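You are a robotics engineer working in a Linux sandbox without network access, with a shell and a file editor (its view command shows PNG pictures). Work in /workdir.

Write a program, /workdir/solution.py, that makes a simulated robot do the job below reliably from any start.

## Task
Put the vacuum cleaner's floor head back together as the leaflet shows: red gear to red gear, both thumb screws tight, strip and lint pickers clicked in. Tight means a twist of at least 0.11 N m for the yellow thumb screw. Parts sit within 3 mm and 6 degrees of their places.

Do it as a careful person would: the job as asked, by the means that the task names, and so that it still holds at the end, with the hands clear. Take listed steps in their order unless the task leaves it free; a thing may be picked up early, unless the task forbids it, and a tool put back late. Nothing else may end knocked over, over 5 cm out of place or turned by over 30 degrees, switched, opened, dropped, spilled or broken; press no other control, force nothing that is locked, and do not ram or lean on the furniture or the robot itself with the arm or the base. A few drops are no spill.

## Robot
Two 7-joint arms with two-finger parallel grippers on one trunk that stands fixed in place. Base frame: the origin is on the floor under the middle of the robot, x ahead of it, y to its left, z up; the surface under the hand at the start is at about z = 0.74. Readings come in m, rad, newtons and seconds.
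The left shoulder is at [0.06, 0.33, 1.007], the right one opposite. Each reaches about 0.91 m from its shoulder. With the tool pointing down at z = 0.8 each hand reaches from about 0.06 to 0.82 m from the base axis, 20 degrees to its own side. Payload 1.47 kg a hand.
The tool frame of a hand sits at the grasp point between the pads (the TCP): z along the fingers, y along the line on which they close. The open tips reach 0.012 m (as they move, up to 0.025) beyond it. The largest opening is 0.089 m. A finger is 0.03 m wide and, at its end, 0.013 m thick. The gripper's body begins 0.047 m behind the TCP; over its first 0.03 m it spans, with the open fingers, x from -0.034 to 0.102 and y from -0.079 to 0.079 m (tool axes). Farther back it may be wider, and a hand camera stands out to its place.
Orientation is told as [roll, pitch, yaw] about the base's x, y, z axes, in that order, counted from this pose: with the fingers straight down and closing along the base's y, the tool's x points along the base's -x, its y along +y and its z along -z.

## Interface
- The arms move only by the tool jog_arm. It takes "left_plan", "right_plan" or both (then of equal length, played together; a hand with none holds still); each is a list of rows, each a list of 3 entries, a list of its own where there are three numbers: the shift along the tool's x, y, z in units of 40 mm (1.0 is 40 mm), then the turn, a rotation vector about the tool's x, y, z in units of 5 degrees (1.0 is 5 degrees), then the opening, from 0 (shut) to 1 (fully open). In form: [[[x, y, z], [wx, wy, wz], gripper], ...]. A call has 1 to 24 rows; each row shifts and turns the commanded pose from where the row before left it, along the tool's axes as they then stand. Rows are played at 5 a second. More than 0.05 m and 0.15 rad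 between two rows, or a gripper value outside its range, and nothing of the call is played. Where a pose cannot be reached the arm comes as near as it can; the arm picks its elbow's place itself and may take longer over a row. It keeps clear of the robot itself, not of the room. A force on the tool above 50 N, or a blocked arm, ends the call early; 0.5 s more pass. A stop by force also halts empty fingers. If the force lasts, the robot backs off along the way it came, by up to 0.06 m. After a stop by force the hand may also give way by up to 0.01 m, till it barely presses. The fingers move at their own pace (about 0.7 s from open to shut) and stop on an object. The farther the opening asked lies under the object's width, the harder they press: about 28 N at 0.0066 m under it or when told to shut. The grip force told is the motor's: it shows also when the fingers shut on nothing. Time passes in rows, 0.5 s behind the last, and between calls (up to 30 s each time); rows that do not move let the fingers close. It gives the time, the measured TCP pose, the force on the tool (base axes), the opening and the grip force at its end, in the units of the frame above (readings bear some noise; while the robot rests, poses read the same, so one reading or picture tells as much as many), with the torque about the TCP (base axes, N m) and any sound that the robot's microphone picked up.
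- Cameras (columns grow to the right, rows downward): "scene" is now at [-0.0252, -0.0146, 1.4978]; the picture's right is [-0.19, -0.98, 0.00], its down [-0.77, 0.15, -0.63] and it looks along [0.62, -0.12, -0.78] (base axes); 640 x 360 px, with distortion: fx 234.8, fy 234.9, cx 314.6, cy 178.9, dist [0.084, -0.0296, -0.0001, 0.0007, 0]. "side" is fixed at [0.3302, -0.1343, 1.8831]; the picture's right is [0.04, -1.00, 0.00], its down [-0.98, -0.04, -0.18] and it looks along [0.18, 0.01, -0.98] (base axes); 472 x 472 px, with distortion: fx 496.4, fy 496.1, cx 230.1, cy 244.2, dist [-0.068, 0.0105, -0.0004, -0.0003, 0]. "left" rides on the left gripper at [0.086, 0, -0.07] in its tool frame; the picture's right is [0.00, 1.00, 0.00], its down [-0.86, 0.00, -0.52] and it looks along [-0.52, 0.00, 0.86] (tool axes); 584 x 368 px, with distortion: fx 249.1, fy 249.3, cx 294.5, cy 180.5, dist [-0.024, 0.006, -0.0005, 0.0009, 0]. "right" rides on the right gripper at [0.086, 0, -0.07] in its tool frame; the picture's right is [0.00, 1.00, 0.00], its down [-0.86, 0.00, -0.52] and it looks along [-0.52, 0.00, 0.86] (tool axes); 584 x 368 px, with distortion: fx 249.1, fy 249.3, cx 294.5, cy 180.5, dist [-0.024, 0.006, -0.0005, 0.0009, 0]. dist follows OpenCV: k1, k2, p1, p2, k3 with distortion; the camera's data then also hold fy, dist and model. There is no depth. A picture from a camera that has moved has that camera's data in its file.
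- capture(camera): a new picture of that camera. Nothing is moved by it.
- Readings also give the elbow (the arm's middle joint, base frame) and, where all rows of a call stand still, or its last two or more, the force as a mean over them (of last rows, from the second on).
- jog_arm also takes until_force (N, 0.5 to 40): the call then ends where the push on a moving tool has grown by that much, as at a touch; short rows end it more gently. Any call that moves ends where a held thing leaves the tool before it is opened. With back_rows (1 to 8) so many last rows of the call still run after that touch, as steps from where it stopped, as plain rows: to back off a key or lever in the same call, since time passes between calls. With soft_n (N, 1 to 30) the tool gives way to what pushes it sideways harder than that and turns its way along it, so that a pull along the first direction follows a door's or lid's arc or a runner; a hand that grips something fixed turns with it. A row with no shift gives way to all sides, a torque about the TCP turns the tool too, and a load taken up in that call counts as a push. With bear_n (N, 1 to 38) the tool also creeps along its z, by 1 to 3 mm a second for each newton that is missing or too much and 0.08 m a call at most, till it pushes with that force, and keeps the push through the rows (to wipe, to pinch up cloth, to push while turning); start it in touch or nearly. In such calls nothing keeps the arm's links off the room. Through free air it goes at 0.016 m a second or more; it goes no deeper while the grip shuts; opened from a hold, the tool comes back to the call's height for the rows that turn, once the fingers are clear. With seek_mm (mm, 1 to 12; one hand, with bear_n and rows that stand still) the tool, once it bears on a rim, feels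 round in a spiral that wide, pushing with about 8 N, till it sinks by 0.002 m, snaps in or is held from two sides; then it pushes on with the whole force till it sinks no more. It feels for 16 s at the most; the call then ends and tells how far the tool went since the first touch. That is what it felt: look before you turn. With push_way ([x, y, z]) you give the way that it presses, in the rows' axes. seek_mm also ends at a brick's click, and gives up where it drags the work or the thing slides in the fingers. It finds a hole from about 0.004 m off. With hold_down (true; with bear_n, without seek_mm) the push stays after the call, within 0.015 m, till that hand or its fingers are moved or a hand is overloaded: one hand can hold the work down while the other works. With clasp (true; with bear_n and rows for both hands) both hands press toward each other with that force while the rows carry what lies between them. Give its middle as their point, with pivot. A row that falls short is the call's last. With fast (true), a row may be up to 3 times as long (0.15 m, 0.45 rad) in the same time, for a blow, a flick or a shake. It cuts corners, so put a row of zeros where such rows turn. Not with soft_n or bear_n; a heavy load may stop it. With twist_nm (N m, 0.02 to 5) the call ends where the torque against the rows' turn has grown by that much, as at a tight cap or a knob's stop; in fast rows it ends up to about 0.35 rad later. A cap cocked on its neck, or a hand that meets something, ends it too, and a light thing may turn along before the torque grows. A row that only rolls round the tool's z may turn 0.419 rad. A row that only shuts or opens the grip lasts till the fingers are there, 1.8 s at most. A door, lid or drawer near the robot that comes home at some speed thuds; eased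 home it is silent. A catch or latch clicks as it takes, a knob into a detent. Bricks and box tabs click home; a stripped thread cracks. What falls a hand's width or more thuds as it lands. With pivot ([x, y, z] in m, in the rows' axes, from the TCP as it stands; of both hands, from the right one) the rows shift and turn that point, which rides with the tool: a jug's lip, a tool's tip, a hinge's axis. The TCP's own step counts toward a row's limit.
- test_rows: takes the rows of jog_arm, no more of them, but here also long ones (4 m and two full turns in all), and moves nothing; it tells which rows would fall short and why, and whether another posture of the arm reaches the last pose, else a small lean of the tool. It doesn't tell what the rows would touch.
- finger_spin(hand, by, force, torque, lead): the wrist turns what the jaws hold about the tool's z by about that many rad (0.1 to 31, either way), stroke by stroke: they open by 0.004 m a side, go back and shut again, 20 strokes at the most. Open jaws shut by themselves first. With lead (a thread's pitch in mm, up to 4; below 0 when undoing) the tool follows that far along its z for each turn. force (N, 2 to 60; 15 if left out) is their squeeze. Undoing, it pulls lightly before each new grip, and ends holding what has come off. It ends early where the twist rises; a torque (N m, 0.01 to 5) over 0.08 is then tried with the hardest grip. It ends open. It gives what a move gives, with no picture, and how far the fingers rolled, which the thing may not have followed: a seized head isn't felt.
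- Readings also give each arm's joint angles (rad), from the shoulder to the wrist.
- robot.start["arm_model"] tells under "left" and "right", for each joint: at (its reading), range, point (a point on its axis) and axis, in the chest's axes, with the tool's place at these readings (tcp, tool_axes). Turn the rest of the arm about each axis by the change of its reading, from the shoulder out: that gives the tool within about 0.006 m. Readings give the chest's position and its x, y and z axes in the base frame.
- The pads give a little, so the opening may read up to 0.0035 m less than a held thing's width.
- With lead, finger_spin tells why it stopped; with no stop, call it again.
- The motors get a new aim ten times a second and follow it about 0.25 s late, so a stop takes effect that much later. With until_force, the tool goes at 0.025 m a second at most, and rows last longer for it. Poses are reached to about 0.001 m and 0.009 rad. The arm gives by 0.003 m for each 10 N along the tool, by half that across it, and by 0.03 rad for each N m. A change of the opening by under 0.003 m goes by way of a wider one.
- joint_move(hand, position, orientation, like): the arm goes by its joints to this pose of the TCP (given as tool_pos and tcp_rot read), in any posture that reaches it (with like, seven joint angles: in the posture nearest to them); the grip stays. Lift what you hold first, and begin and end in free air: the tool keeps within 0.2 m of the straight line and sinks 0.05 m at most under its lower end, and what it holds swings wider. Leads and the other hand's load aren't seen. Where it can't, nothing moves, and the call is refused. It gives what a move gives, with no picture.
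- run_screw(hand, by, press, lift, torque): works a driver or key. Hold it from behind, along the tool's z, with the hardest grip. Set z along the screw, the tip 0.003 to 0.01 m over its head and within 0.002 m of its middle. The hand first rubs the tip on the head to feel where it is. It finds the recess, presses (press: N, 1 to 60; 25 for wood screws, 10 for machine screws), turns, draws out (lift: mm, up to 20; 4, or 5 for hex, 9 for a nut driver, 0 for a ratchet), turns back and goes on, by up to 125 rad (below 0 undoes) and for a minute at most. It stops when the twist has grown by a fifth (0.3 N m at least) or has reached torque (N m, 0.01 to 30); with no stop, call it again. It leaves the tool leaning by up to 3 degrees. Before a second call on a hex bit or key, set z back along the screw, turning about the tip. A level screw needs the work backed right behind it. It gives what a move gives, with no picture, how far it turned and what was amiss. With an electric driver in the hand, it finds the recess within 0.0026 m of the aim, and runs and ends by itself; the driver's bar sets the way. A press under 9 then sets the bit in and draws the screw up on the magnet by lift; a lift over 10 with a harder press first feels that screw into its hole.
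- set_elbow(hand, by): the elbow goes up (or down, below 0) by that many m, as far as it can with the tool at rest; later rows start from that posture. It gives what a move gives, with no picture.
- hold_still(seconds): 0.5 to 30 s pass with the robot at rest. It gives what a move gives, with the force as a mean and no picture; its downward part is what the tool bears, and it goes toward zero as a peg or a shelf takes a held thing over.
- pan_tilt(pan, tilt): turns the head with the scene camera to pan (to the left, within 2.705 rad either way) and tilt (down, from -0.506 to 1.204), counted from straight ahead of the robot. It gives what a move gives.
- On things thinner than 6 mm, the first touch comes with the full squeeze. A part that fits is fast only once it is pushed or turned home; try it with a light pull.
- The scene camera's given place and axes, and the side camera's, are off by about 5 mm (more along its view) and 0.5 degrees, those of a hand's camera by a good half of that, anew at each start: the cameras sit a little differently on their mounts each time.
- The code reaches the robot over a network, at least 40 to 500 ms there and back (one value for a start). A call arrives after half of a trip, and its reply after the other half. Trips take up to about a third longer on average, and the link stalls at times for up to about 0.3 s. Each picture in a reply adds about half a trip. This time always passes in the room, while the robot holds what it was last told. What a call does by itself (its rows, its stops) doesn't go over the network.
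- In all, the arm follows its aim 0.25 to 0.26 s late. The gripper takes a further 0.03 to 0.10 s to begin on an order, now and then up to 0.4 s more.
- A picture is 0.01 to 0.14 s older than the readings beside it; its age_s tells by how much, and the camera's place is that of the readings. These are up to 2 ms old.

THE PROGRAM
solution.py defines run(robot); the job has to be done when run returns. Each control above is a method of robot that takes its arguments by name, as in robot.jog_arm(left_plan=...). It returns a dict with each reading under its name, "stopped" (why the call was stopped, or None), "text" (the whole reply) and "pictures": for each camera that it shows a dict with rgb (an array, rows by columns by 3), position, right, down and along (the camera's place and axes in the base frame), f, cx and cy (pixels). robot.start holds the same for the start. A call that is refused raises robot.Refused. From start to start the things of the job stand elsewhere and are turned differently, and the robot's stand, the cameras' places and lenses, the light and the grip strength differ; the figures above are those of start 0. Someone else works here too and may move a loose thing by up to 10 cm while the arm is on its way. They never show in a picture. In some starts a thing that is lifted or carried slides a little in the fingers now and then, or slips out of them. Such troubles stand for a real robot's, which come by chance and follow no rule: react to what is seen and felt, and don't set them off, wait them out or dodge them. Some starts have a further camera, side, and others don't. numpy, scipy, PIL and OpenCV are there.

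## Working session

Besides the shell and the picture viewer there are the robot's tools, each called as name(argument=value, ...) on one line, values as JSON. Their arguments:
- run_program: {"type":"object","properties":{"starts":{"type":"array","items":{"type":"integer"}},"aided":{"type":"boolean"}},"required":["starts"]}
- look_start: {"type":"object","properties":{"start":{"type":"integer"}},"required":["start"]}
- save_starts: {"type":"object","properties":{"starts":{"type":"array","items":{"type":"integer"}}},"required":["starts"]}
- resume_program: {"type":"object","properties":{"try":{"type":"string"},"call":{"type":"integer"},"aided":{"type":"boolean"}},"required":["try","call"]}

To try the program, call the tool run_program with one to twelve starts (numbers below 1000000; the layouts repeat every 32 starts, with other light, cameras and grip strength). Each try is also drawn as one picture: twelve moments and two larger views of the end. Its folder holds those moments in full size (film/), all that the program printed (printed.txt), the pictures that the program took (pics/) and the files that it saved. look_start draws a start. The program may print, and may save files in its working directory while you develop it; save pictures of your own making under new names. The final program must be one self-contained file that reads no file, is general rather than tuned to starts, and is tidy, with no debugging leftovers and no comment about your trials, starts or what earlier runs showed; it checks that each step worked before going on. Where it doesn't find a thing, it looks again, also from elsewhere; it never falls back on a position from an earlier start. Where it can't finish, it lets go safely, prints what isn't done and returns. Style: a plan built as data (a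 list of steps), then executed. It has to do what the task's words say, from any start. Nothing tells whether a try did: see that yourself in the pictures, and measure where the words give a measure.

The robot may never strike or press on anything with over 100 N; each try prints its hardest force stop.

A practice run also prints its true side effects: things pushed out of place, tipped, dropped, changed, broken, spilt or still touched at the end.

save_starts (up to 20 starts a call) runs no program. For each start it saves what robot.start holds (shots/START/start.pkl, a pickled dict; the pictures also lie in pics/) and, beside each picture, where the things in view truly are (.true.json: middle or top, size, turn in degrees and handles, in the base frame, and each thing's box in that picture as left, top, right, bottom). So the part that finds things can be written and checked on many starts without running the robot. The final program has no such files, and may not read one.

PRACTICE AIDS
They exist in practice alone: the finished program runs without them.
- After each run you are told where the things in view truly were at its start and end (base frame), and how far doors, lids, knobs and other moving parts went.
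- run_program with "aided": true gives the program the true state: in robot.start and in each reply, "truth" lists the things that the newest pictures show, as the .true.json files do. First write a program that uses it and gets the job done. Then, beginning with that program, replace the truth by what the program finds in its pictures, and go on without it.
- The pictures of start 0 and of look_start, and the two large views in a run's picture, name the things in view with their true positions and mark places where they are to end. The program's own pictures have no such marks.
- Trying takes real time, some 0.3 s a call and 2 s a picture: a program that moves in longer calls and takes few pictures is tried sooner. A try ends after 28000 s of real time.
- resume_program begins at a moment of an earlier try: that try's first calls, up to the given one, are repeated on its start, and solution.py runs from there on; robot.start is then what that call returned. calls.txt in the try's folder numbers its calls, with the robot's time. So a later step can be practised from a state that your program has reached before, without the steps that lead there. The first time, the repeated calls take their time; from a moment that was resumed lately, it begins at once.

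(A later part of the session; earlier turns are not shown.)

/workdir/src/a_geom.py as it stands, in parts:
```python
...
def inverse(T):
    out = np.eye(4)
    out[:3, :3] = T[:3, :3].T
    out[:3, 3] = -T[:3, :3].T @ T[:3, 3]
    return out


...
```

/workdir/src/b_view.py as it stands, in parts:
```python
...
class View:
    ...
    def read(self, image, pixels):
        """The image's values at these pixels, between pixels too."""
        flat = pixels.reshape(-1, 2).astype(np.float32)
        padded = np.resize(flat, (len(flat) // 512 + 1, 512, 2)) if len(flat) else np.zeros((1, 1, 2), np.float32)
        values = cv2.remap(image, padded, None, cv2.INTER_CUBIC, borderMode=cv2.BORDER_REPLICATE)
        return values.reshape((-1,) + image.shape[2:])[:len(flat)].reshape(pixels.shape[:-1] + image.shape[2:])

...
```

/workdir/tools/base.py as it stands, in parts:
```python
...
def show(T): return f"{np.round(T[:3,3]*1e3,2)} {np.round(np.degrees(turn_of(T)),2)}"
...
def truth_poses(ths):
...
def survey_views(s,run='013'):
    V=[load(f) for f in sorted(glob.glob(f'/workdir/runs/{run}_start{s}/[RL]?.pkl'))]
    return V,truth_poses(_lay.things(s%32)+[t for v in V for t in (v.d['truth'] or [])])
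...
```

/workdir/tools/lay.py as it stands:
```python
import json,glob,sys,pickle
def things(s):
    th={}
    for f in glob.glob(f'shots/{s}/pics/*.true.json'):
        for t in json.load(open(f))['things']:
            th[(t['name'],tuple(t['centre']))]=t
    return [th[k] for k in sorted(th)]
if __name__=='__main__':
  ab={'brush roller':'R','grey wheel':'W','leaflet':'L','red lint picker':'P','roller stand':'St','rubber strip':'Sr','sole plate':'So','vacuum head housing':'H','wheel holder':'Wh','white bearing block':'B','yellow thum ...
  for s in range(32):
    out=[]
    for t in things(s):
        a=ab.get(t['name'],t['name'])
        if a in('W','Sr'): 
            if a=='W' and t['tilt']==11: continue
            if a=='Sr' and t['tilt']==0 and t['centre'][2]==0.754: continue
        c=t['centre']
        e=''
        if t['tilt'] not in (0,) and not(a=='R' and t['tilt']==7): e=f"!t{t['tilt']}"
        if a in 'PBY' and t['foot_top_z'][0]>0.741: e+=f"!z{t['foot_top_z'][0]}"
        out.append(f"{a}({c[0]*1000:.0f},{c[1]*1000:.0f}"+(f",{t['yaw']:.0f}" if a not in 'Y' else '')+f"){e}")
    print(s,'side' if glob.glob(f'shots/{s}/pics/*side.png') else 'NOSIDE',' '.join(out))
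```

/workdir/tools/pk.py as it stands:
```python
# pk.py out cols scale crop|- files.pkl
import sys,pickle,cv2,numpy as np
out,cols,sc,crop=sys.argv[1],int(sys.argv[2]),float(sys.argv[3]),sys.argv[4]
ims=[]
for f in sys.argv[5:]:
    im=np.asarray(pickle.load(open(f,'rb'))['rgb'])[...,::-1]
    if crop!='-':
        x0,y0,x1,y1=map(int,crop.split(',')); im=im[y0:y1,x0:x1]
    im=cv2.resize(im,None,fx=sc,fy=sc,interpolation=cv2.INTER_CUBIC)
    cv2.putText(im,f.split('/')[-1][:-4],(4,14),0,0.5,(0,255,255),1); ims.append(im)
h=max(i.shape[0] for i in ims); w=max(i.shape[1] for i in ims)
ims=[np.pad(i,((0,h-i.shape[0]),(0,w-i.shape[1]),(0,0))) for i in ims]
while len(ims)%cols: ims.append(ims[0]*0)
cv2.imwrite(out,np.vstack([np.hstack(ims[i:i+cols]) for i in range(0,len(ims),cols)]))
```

View /workdir/view/a.png

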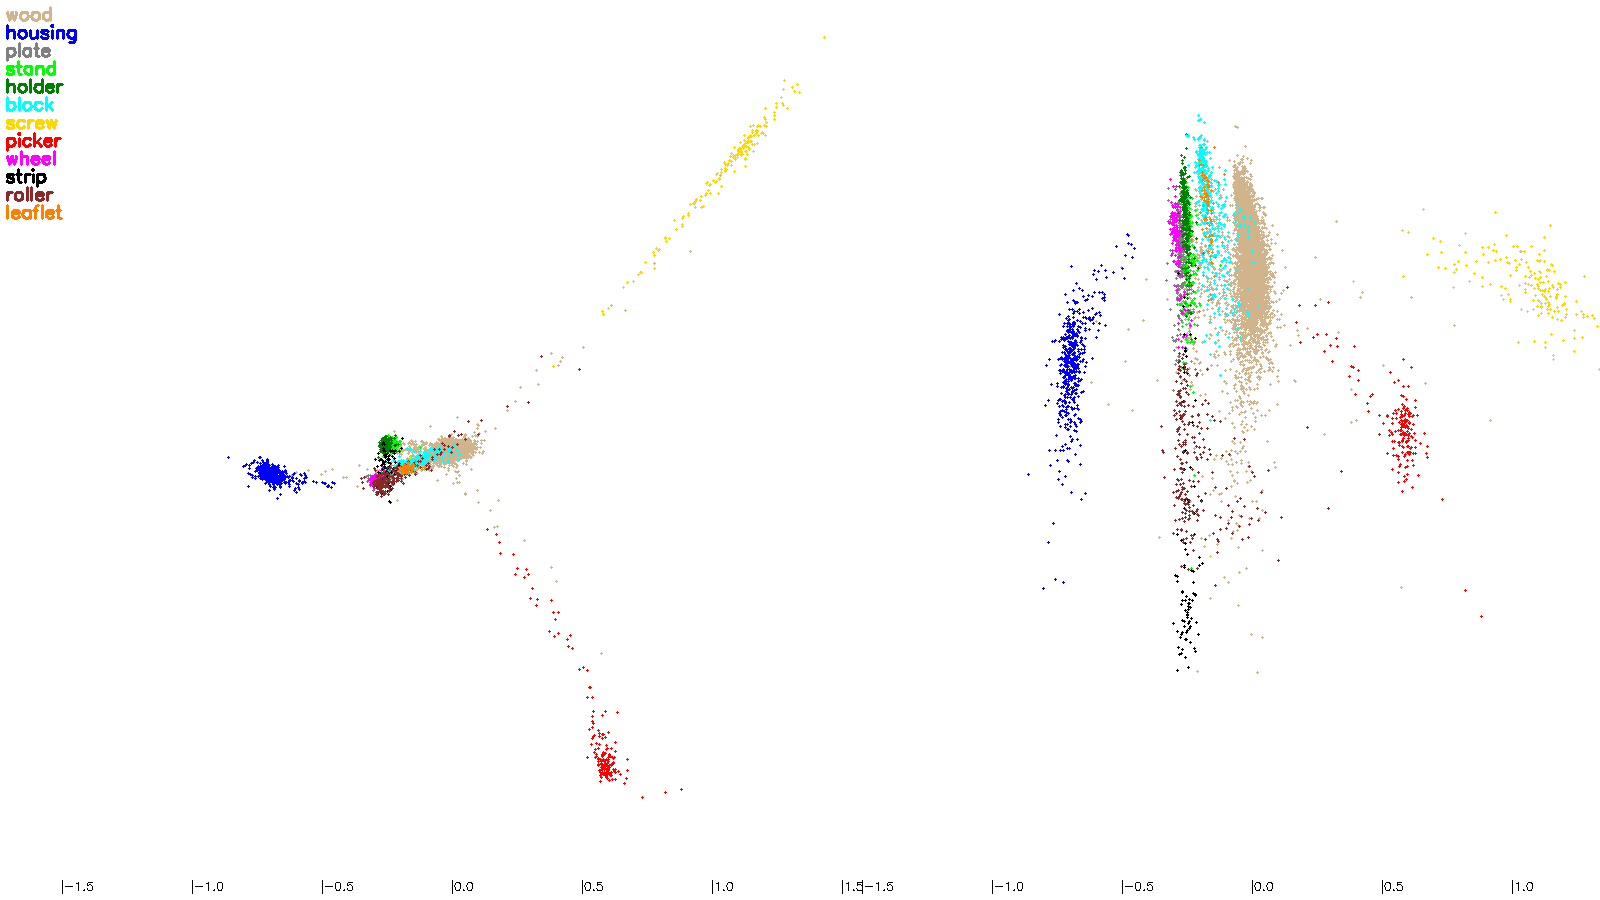

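View /workdir/view/b.png

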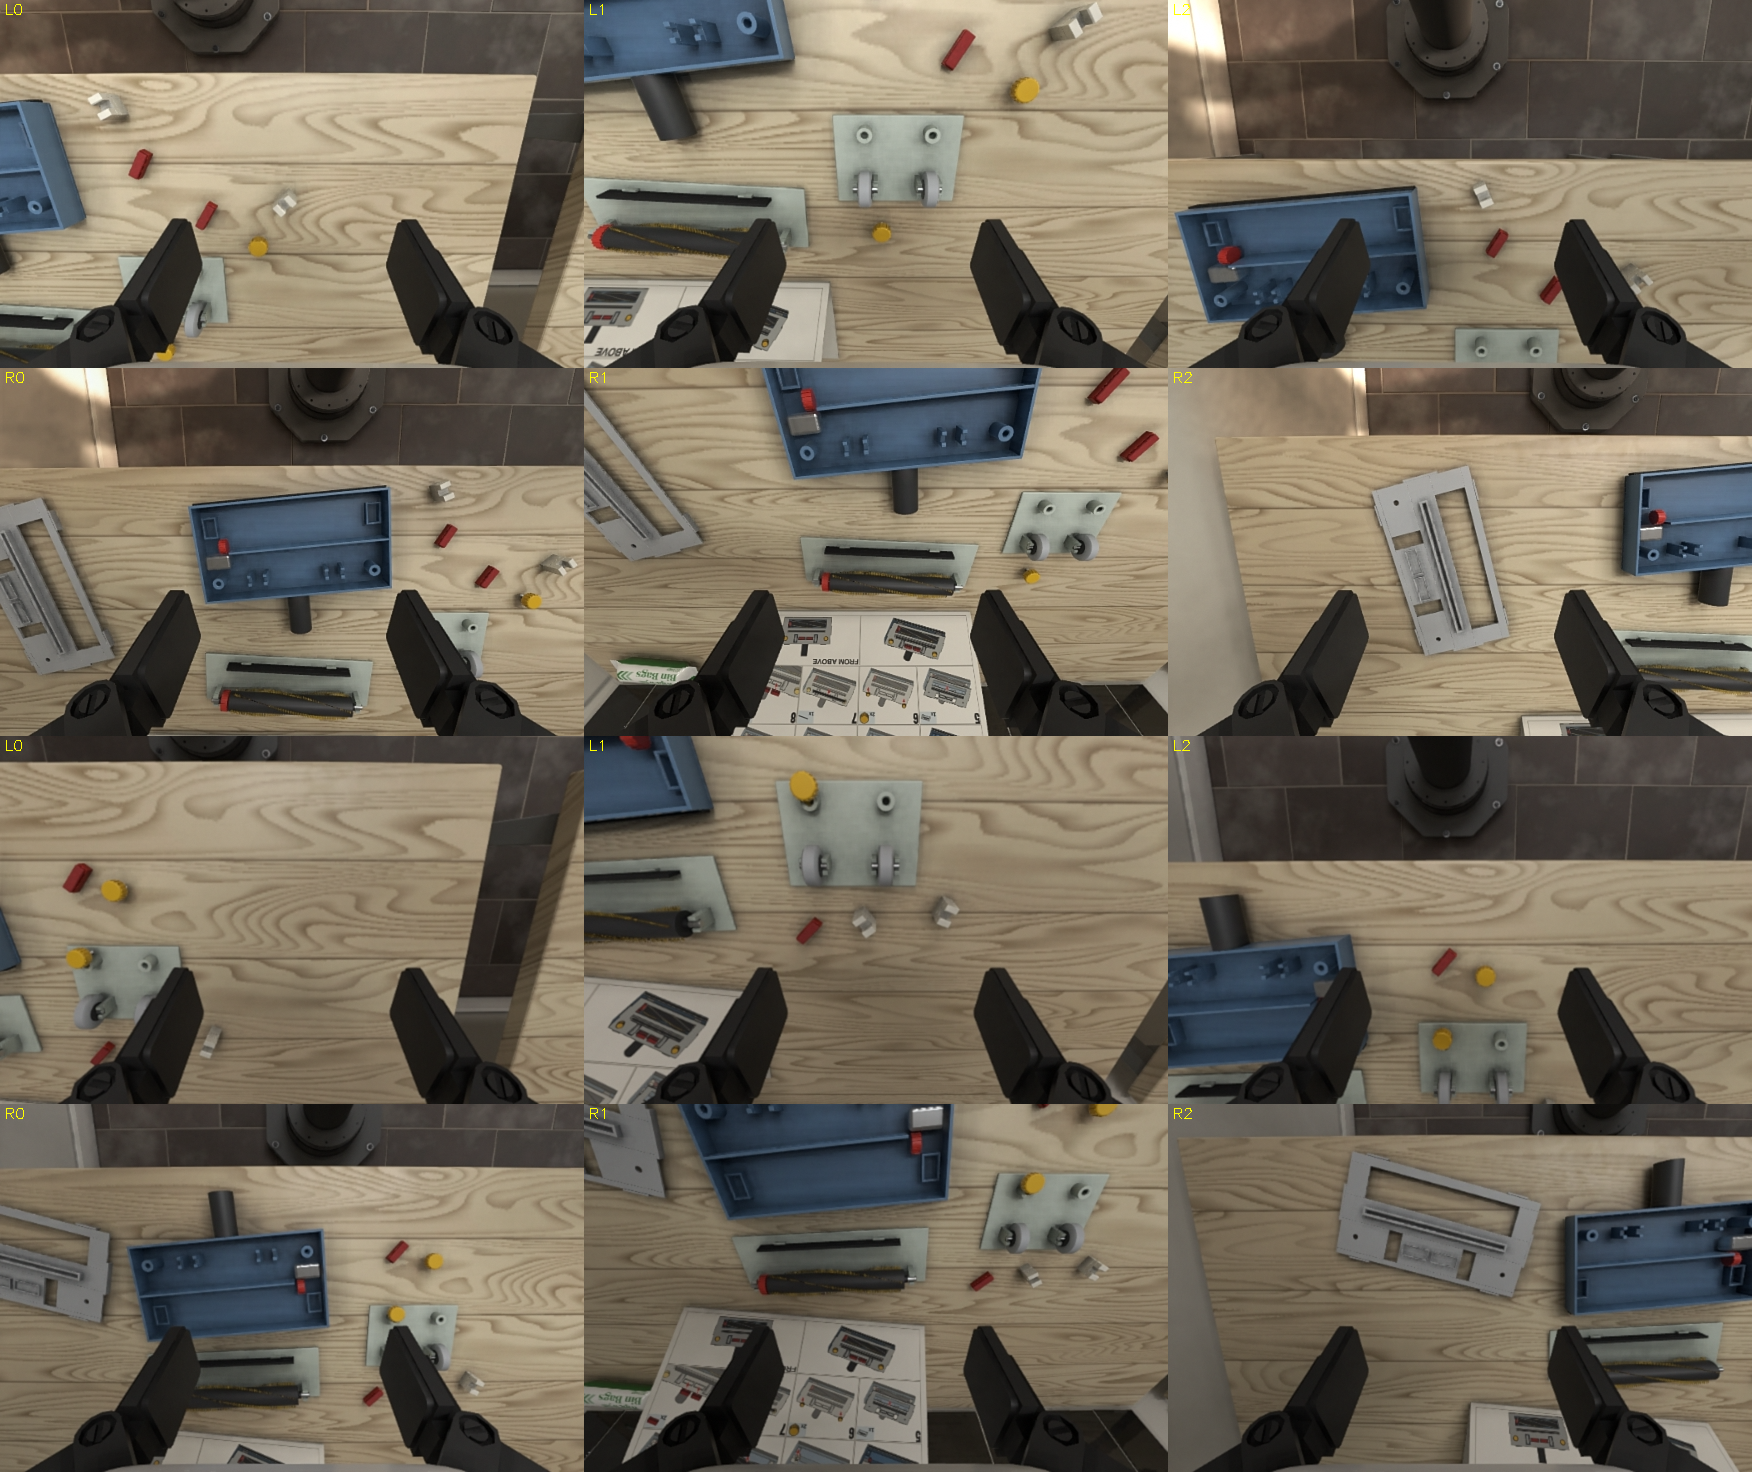

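```bash
cd /workdir && python3 tools/lay.py | cut -c1-260; python3 - <<'E'
exec(open('/workdir/tools/base.py').read())
for s in range(32):
    T=truth_poses(_lay.things(s))
    if 'holder' not in T: continue
    for k in('screw','picker','block'):
      for t in T.get(k,[]):
        r=inverse(T['holder'][0])@t
        if abs(r[0,3])<.085 and abs(r[1,3])<.066: print(s,k,show(r))
E
```

```text
0 side R(771,-135,-93) L(961,-184,-90) P(501,102,-30) P(565,174,-32) St(749,-134,-93) So(590,-524,-166) H(542,-121,-85) Wh(677,119,-90) B(437,83,114) B(543,271,-138) Y(599,238) Y(765,102)
1 side R(557,-169,-88) L(729,-137,-88) P(226,-25,79) P(318,138,-54) St(535,-170,-88) So(390,-488,29) H(359,-160,-89) Wh(427,151,-92) B(453,266,-36) B(652,181,143) Y(374,84)!z0.745 Y(536,128)
2 side R(770,-147,-89) P(564,150,122) P(623,171,124) St(749,-147,-89) So(584,-519,58) H(556,-150,-87) Wh(735,127,-91) B(493,19,-109) B(762,265,-81) Y(529,284) Y(611,112)
3 side R(712,-197,-92) P(409,-25,48) P(454,137,-88) St(691,-197,-92) So(598,-532,-63) H(516,-200,-89) Wh(605,70,-90) B(545,238,-27) B(707,-7,-95) Y(483,-12) Y(779,109)
4 side R(717,-277,-89) P(439,7,-93) P(489,-43,37) St(696,-278,-89) So(551,-582,-29) H(500,-246,-93) Wh(589,5,-96) B(387,24,178) B(474,23,35) Y(704,-60) Y(799,0)
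5 side R(761,-131,-96) P(475,135,50) P(706,178,78) So(615,-497,-150) H(533,-177,-82) Wh(613,125,-95) B(463,199,164) B(771,163,-25) Y(541,261) Y(586,254)
6 side R(696,-215,-87) P(470,35,-40) P(712,15,-44) St(674,-216,-87) So(476,-534,-105) H(490,-209,95) Wh(605,70,-90) B(682,172,-113) B(695,83,-53) Y(482,84) Y(560,33)!t4!z0.746
7 side R(731,-90,91)!t169 P(320,-19,94) P(409,124,-177) St(645,-154,-85) So(524,-445,163) H(459,-116,-91) Wh(580,139,-98) B(344,252,27) B(492,160,25) Y(426,317) Y(457,91)
8 side R(782,-127,-91) L(923,-242,-91) P(455,53,-131) P(650,23,164) St(760,-127,-91) So(610,-464,-48) H(553,-149,-90) Wh(632,154,-108) B(475,214,-19) B(810,55,-128) Y(506,24) Y(742,138)
9 side R(658,-169,-85) P(348,-18,102) P(587,70,93) St(636,-170,-85) So(507,-556,52) H(456,-237,-89) Wh(506,37,-86) B(545,141,71) B(646,211,117) Y(392,6) Y(644,107)
10 side R(725,-292,-87) P(666,185,140) P(716,143,-96) So(601,-529,-1) H(489,-247,-93) Wh(496,54,-96) B(378,46,-157) B(538,226,20) Y(469,-60) Y(644,53)
11 side R(770,-182,-85) P(510,-2,153) P(552,42,23) So(647,-525,121) H(549,-191,-94) Wh(679,65,-88) B(699,194,120) B(795,45,152) Y(537,131) Y(810,119)
12 side R(655,-33,-83) P(371,223,100) P(392,385,86) St(634,-35,-83) So(502,-411,109) H(435,-50,87) Wh(473,272,-85) B(313,204,56) B(642,235,-78) Y(438,146) Y(697,307)
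13 side R(755,-179,-92) P(499,29,-24) P(776,76,-9) So(576,-524,-16) H(540,-195,-98) Wh(618,72,-111) B(679,205,50) B(829,-43,175) Y(457,150) Y(519,193)
14 side R(764,-89,-90) P(456,138,168) P(672,242,-122) St(742,-89,-90) So(571,-480,75) H(571,-115,-90) Wh(566,132,-66) B(434,2,170) B(510,301,-74) Y(507,251) Y(745,101)
15 side R(671,-174,-85) L(827,-128,-88) P(395,190,118) P(479,131,-60) St(649,-176,-85) So(521,-536,-55) H(462,-179,-89) Wh(575,76,-87) B(323,-181,-161) B(360,40,-67) Y(420,5) Y(670,43)
16 side R(584,-312,-177) P(444,84,-72) P(523,170,60) St(688,-150,-89) So(605,-528,-12) H(490,-122,-79) Wh(605,120,-90) B(505,96,-73) B(637,285,-123) Y(464,277) Y(711,48)
17 side R(723,-68,-89) P(432,101,164) P(482,264,-6) St(701,-68,-89) So(617,-454,-25) H(488,-108,-98) Wh(629,175,-87) B(426,238,79) B(559,321,-113) Y(478,110) Y(720,223)
18 side R(811,-92,-95) P(616,46,-13) P(802,200,-129) So(703,-413,-1) H(597,-153,-83) B(583,115,-148) B(669,34,178) Y(503,200) Y(588,165)
19 side R(668,-258,-94) L(839,-221,-91) P(396,-42,-110) P(421,147,82) St(647,-256,-94) So(510,-580,29) H(455,-247,-90) Wh(501,18,-81) B(345,14,-50) B(611,61,95) Y(318,-195) Y(627,-57)
20 side R(720,-167,-89) P(669,238,-93) P(736,147,-71) St(698,-167,-89) So(623,-446,-175) H(522,-125,88) Wh(615,106,-93) B(455,176,-71) B(727,86,140) Y(461,121) Y(524,205)
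21 side R(761,-121,-92) P(464,33,-100) P(601,250,-86) So(670,-470,83) H(555,-150,-90) Wh(694,111,-94) B(495,107,58) B(577,46,-126) Y(663,249) Y(809,165)
22 side R(775,-187,-92) P(422,88,-10) P(564,86,52) St(753,-187,-92) So(595,-511,102) H(519,-136,119) Wh(655,120,-90) B(633,266,-32) B(841,39,-151) Y(551,146) Y(735,103)
23 side R(704,-70,-100) P(494,262,-107) P(743,137,-142) St(682,-66,-100) So(608,-468,82) H(476,-88,-91) Wh(612,173,-97) B(431,221,117) B(636,304,-116) Y(490,160) Y(709,196)
24 side R(700,-56,-88) P(401,298,154) P(701,205,4) St(679,-57,-88) So(518,-383,-25) H(489,-52,-93) Wh(597,273,-88) B(386,178,-136) B(432,123,-98) Y(497,126) Y(625,129)
25 side R(762,-41,-93) P(482,113,-159) P(559,119,-5) St(740,-40,-93) So(626,-425,-46) H(562,-68,-91) Wh(651,229,-101) B(480,189,-103) B(507,328,176) Y(414,196) Y(764,207)
26 side R(772,-95,-89) P(440,75,-98) P(766,221,-80) St(751,-96,-89) So(628,-450,55) H(555,-100,-90) Wh(623,153,-95) B(495,157,160) B(497,95,135) Y(716,301) Y(751,98)
27 side R(840,-30,89)!t139 P(438,116,-42) P(457,265,-58) St(742,-75,-85) So(577,-413,-118) H(560,-71,-89) Wh(655,170,-90) B(525,248,-39) B(749,153,1) Y(467,164) Y(523,180)
28 side R(764,-189,-86) P(493,116,-58) P(591,249,57) So(546,-473,89) H(543,-168,-88) Wh(678,86,-94) B(476,276,132) B(557,108,-124) Y(728,218) Y(771,97)
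29 side R(757,-150,-90) P(502,122,96) P(533,48,-138) St(735,-150,-90) So(639,-488,-105) H(569,-153,-89) Wh(644,126,-90) B(586,249,89) B(637,302,-17) Y(461,39) Y(747,182)
30 side R(671,-185,-89) P(420,29,84) P(450,195,52) St(649,-186,-89) So(523,-539,78) H(460,-203,-88) Wh(542,66,-59) B(335,68,-25) B(415,90,-101) Y(328,-151) Y(373,146)
31 side R(723,-96,-86) P(439,237,-45) P(499,291,-125) St(702,-98,-86) So(566,-428,-10) H(492,-115,-96) Wh(628,176,-92) B(407,103,135) B(532,166,96) Y(484,341) Y(534,106)
1 screw [ 68.81 -50.63   5.  ] [  0.   0. -62.]
6 screw [ 37. -45.   6.] [  -0.   -0. -144.]
```

```bash
cd /workdir && ls runs; cut -c1-330 runs/012_start4/printed.txt | tail -60; ls runs/012_start4
```

```text
002_start1
004_start1
005_start0
006_start0
007_start7
008_start7
009_start30
010_start30
011_start30
012_start19
012_start4
013_start0
013_start1
013_start10
013_start11
013_start2
013_start3
013_start4
013_start5
013_start6
013_start7
013_start8
013_start9
 down t 39.2 [ 512.2 -557.6  776.1] yaw -29.0 [ 0.1 -0. ] F [ 0.2 -0.4 -0.3] T [0.0, 0.0, 0.03] w 23.5 0.0 
 shut t 40.4 [ 512.2 -557.6  776.1] yaw -29.5 [ 0.1 -0. ] F [-0.2  0.1 -0.1] T [-0.01, -0.09, -0.01] w 12.0 27.9 
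 up t 41.6 [ 512.  -557.8  806.1] yaw -29.5 [0.1 0.1] F [-0.3  0.5 -0.6] T [0.02, 0.04, 0.0] w 12.0 28.0 
  inhand change [-0.31 -0.06 -0.72] [ 0.07 -0.18  0.12] score 0.69
  inhand change [-0.06  0.06 -0.05] [ 0.09 -0.08 -0.05] score 0.71
  H [ 471.32 -243.55  740.49] [ -0.    -0.   -93.02] 0.81
 hover err [ 0.4 -0.  22. ] 0.40 t 53.3 [ 476.5 -198.1  824.8] yaw -93.4 [-0.1  0.2] F [-0.8 -1.1 -1.5] T [0.04, 0.02, -0.01] w 11.5 27.9 
 pushed err [ 1.2 -0.3  0.2] 0.30 t 56.5 [ 477.3 -198.4  803. ] yaw -93.3 [ 0.4 -0. ] F [-2.3 -0.4  3.8] T [-0.32, 0.06, 0.03] w 11.5 27.7 
  placed [0.14 0.8  0.29] [-0.17 -0.03 -0.06] 0.7450119434189124
Y0 found [703.43 -60.32 740.  ] [  0.   0. -90.] 0.75
 down t 75.9 [703.2 -60.2 781. ] yaw -89.9 [-0.1 -0.2] F [ 0.7  0.7 -0.8] T [-0.03, -0.01, -0.01] w 36.2 0.0 
 shut t 77.2 [703.4 -60.4 781.2] yaw -89.9 [-0.1 -0.2] F [-0.1 -0.2  0.1] T [-0.01, 0.0, -0.03] w 22.1 27.7 
 up t 78.4 [703.9 -61.1 811.5] yaw -89.9 [-0.1 -0.2] F [ 0.1 -0.8 -0.2] T [0.0, 0.0, 0.0] w 22.1 27.5 
  inhand change [-1.22 -0.19  1.06] [ 0. -0. -0.] score 0.76
  inhand change [ 0.15 -0.01 -0.09] [-0. -0.  0.] score 0.77
  H [ 471.34 -244.22  767.49] [ -0.    -0.   -93.07] 0.72
 hover err [ 0.2 -0.5 19. ] 0.21 t 89.6 [ 507.2 -356.8  823.7] yaw -93.1 [-0.2 -0.1] F [-0.3  0.8 -0.7] T [0.03, -0.01, 0.03] w 22.1 28.2 
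 pushed err [ 0.1 -0.5  5.6] 0.21 t 91.8 [ 507.1 -356.8  810.3] yaw -93.1 [-0.2 -0.1] F [-0.4 -0.2 -2.5] T [-0.02, -0.03, -0.01] w 22.1 27.7 ["stopped in row 8 (right hand): the force on the tool changed by as much as was asked; the commanded pose now lies on the row's line, as far along as the tool got"]
  placed [0.44 0.37 7.14] [0. 0. 0.] 0.7060524031429426
  placed [-0.1   0.34  6.06] [0. 0. 0.] 0.8019473467662686
['t: 138.9', 'fingers rolled: 12.601', 'strokes: 5']
 spun err [-0.  -0.4  5.2] 177.99 t 138.9 [ 507.  -356.7  809.9] yaw 85.0 [0.5 0.6] F [-0.3  0.   0. ] T [0.03, -0.02, 0.0] w 32.3 0.0 ['fingers rolled: 12.601', 'strokes: 5']
  placed [-1.51 -0.2   3.52] [0. 0. 0.] 0.7509755042596249
['t: 189.1', 'fingers rolled: 12.601', 'strokes: 5']
 spun err [-0.2 -1.4  3.2] 175.70 t 189.1 [ 506.8 -357.7  807.9] yaw 82.7 [0.4 0.5] F [-0.1 -0.1  0.1] T [-0.02, -0.03, 0.01] w 32.3 0.1 ['fingers rolled: 12.601', 'strokes: 5']
  placed [-0.24  0.01  1.56] [0. 0. 0.] 0.7843808650259076
['t: 238.9', 'fingers rolled: 12.601', 'strokes: 5']
 spun err [-2.6 -1.9  1.3] 173.35 t 238.9 [ 504.4 -358.2  806. ] yaw 80.4 [0.4 0.3] F [ 0.  0. -0.] T [-0.01, -0.01, -0.01] w 32.3 0.0 ['fingers rolled: 12.601', 'strokes: 5']
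  placed [ 0.05 -2.15 -0.37] [0. 0. 0.] 0.7980672594961553
['t: 253.2', 'fingers rolled: 1.1', 'strokes: 3', 'stopped: the twist at the wrist rose to the torque asked for']
 spun err [-3.  -1.5  1.2] 102.13 t 253.2 [ 504.  -357.8  805.9] yaw 9.2 [-0.2  0.4] F [-0.  -0.3  0. ] T [0.0, -0.01, -0.03] w 32.3 0.0 ['fingers rolled: 1.1', 'strokes: 3', 'stopped: the twist at the wrist rose to the torque asked for']
  placed [ 0.6  -1.79 -0.91] [0. 0. 0.] 0.7559127034402531
T found [ 665.97 -278.82  745.23] [  0.     0.   -88.35] 0.83
 down t 268.9 [ 665.5 -254.   779.6] yaw -88.5 [0.1 0.2] F [0.  0.5 0.3] T [0.03, -0.02, 0.01] w 15.7 0.1 
 shut t 270.0 [ 665.5 -253.8  779.6] yaw -88.5 [-0.2 -0.3] F [-0.2 -0.2  0.3] T [-0.02, -0.02, 0.0] w 4.0 26.1 
 up t 271.4 [ 666.1 -253.8  810.1] yaw -88.6 [-0.1 -0.3] F [-0.9 -0.6 -0.1] T [0.01, 0.0, 0.01] w 4.0 25.5 
  inhand change [-0.44  0.15  1.72] [ 0.13  0.7  -0.13] score 0.76
  inhand change [ 1.22 -0.14  0.07] [0.09 3.61 0.06] score 0.74
  H [ 470.25 -244.19  767.49] [ -0.    -0.   -93.68] 0.68
 hover err [-0.3  0.7 11. ] 0.29 t 282.0 [ 474.2 -217.9  824.7] yaw -93.7 [-0.  -4.4] F [ 0.2 -0.2  0. ] T [0.01, 0.03, 0.01] w 4.0 25.6 
 pushed err [0.3 0.  3. ] 0.37 t 283.8 [ 474.8 -218.6  816.7] yaw -93.7 [-0.  -4.3] F [-0.8  1.1  0.3] T [0.06, 0.01, 0.01] w 4.0 25.8 ["stopped in row 6 (right hand): the force on the tool changed by as much as was asked; the commanded pose now lies on the row's line, as far along as the tool got"]
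 bear 6 err [0.4 0.6 2. ] 0.71 t 286.7 [ 474.9 -218.   815.7] yaw -94.0 [ 0.  -3.9] F [-0.5 -0.6  4.7] T [0.4, 0.03, 0.06] w 4.0 25.4 
 bear 12 err [ 0.5  0.7 -2.7] 0.63 t 288.3 [ 475.  -217.9  811. ] yaw -94.1 [-0.1 -4. ] F [-1.6 -1.1  8.6] T [0.33, -0.02, -0.01] w 4.0 25.7 ['heard: snap']
 bear 18 err [ 0.5  0.8 -2.7] 0.45 t 290.0 [ 475.  -217.8  811. ] yaw -94.1 [ 0.1 -4.2] F [-5.6 -0.7 17.4] T [0.2, 0.11, 0.0] w 4.0 25.6 
 eased err [ 0.3  0.8 -2.7] 0.36 t 291.2 [ 474.8 -217.8  811. ] yaw -94.0 [ 0.2 -4.3] F [-3.3  0.7 13.5] T [0.07, 0.09, -0.04] w 4.0 25.8 
  placed [-0.82 -0.26  8.63] [ 1.02  0.07 -0.02] 0.7339861907401852
P0 found [439.55   6.88 740.  ] [ -0.    -0.   -92.93] 0.81
 down t 307.8 [440.2   7.6 771.6] yaw -93.0 [-0.2  0.2] F [ 0.2  0.5 -0.7] T [0.0, 0.0, 0.0] w 27.7 0.0 
 shut t 309.0 [440.2   7.7 771.6] yaw -93.0 [-0.2  0.2] F [-0.  0.  0.] T [-0.03, 0.01, -0.01] w 12.1 27.5 
 up t 310.3 [439.1   7.1 801.5] yaw -93.0 [-0.2  0.2] F [ 0.3 -0.2 -0.6] T [0.0, 0.01, -0.03] w 12.1 27.8 
  inhand change [-1.98  0.39  1.98] [ 0.04 -0.24 -0.04] score 0.88
  inhand change [ 0.42 -0.13  1.14] [-0.08  2.03  0.24] score 0.62
  H [ 470.08 -244.54  767.49] [ -0.    -0.   -93.65] 0.62
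 hover err [ 0.2 -0.2  7.6] 0.18 t 320.8 [ 509.7 -271.7  819.8] yaw 86.6 [-0.2 -1.4] F [0.9 0.8 0.3] T [-0.02, 0.0, -0.01] w 10.7 28.2 
 pushed err [0.3 0.9 0.5] 0.28 t 322.6 [ 509.8 -270.6  812.7] yaw 86.7 [-0.2 -1.4] F [ 0.   1.6 -0.3] T [0.05, -0.01, 0.0] w 10.7 27.9 ["stopped in row 5 (right hand): the force on the tool changed by as much as was asked; the commanded pose now lies on the row's line, as far along as the tool got"]
 bear 6 err [ 0.1  0.3 -1.7] 0.57 t 325.4 [ 509.6 -271.2  810.5] yaw 86.7 [-0.2 -1. ] F [-0.8  1.8  3.6] T [-0.21, 0.08, -0.03] w 10.7 27.6 ['heard: snap']
 bear 12 err [ 0.1  0.3 -1.7] 0.52 t 327.1 [ 509.6 -271.2  810.5] yaw 86.7 [-0.2 -1.1] F [-4.7  1.  11.2] T [-0.15, 0.16, -0.01] w 10.7 28.0 
 bear 18 err [ 0.7  0.4 -1.4] 0.52 t 328.7 [ 510.2 -271.1  810.8] yaw 86.7 [-0.2 -1.1] F [-7.1  0.3 17.2] T [-0.14, 0.2, -0.01] w 10.7 27.8 
 eased err [ 0.8  0.5 -1.4] 0.77 t 329.7 [ 510.3 -271.   810.8] yaw 86.6 [-0.4 -0.8] F [-5.5  2.2 11.7] T [-0.41, 0.18, -0.08] w 10.7 28.0 
  placed [-0.2  -0.63 -2.56] [0.42 2.01 0.98] 0.7481056779357114
P0_after.pkl
P0_held.pkl
P0_in.pkl
P0_over.pkl
P0_pre.pkl
S_after.pkl
S_held.pkl
S_over.pkl
S_pre.pkl
T_after.pkl
T_held.pkl
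T_in.pkl
T_over.pkl
T_pre.pkl
Y0_held.pkl
Y0_over.pkl
Y0_pre.pkl
Y_free.pkl
Y_in.pkl
Y_spun0.pkl
Y_spun1.pkl
Y_spun2.pkl
Y_spun3.pkl
calls.txt
film
film.png
pics
printed.txt
solution.py
v001.pkl
v002.pkl
v003.pkl
```

```bash
cd /workdir && python3 tools/pk.py view/b.png 3 1 - runs/013_start7/R[01].pkl runs/008_start7/RR*.pkl; ls runs/008_start7/*.pkl | tr '\n' ' '; python3 - <<'E'
exec(open('/workdir/tools/base.py').read())
for s in range(12):
    V,T=survey_views(s)
    print(s,[show(t) for t in T.get('leaflet',[])],show(T['roller'][0]))
E
```

```text
runs/008_start7/LB0.pkl runs/008_start7/LB1.pkl runs/008_start7/LB2.pkl runs/008_start7/LB3.pkl runs/008_start7/LH0.pkl runs/008_start7/LH1.pkl runs/008_start7/LH2.pkl runs/008_start7/LH3.pkl runs/008_start7/LH4.pkl runs/008_start7/LH5.pkl runs/008_start7/LP0.pkl runs/008_start7/LP1.pkl runs/008_start7/LP2.pkl runs/008_start7/LP3.pkl runs/008_start7/LW0.pkl runs/008_start7/LW1.pkl runs/008_start7/LW2.pkl runs/008_start7/LW3.pkl runs/008_start7/LW4.pkl runs/008_start7/LY0.pkl runs/008_start7/LY1.pkl runs/008_start7/LY2.pkl runs/008_start7/LY3.pkl runs/008_start7/RH0.pkl runs/008_start7/RH1.pkl runs/008_start7/RH2.pkl runs/008_start7/RH3.pkl runs/008_start7/RH4.pkl runs/008_start7/RH5.pkl runs/008_start7/RR0.pkl runs/008_start7/RR1.pkl runs/008_start7/RR2.pkl runs/008_start7/RS0.pkl runs/008_start7/RS1.pkl runs/008_start7/RS2.pkl runs/008_start7/RS3.pkl runs/008_start7/RS4.pkl runs/008_start7/RSc0.pkl runs/008_start7/RSc1.pkl runs/008_start7/RSc2.pkl runs/008_start7/RSc3.pkl runs/008_start7/RSc4.pkl runs/008_start7/RT0.pkl runs/008_start7/RT1.pkl runs/008_start7/RT2.pkl runs/008_start7/RT3.pkl runs/008_start7/RT4.pkl runs/008_start7/RT5.pkl 0 ['[ 864.5 -184.   740. ] [  0.   0. -90.]'] [ 771. -135.  770.] [ -0.  -0. -93.]
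1 ['[ 632.56 -140.37  740.  ] [  0.   0. -88.]'] [ 557. -169.  770.] [  0.   0. -88.]
2 ['[ 830.87 -221.59  740.  ] [ -0.  -0. -95.]'] [ 770. -147.  770.] [  0.   0. -89.]
3 ['[ 808.22 -137.24  740.  ] [ -0.  -0. -97.]'] [ 712. -197.  770.] [ -0.  -0. -92.]
4 ['[ 795.51 -310.32  740.  ] [ -0.  -0. -91.]'] [ 717. -277.  770.] [  0.   0. -89.]
5 ['[ 856.03 -251.09  740.  ] [  0.   0. -84.]'] [ 761. -131.  770.] [ -0.  -0. -96.]
6 ['[ 786.03 -273.91  740.  ] [ -0.  -0. -96.]'] [ 696. -215.  770.] [  0.   0. -87.]
7 ['[ 746.74 -167.27  740.  ] [ -0.  -0. -94.]'] [731. -90. 755.] [ 0.  0. 91.]
8 ['[ 826.51 -240.32  740.  ] [ -0.  -0. -91.]'] [ 782. -127.  770.] [ -0.  -0. -91.]
9 ['[ 730.87 -289.59  740.  ] [ -0.  -0. -95.]'] [ 658. -169.  770.] [  0.   0. -85.]
10 ['[ 816.69 -251.9   740.  ] [ -0.  -0. -99.]'] [ 725. -292.  770.] [  0.   0. -87.]
11 ['[ 858.74 -150.27  740.  ] [ -0.  -0. -94.]'] [ 770. -182.  770.] [  0.   0. -85.]
```

View /workdir/view/b.png

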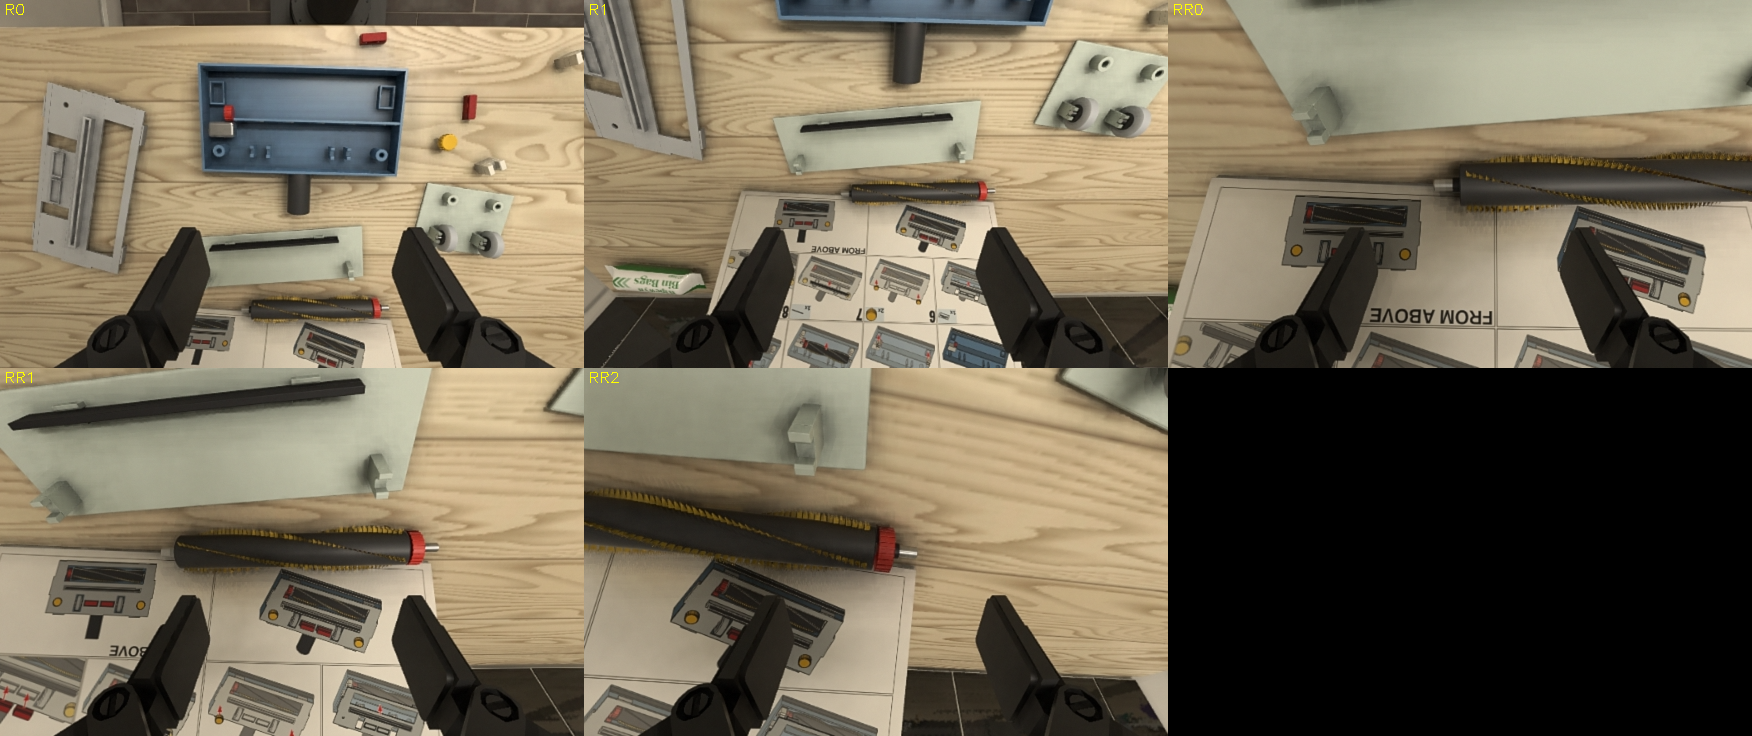

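```bash
cd /workdir && python3 tools/pk.py view/c.png 3 1 - runs/012_start4/{T_over,T_in,T_after,P0_pre,P0_over,P0_after,Y0_pre,Y0_over,Y_spun3}.pkl
```

```text
(no output)
```

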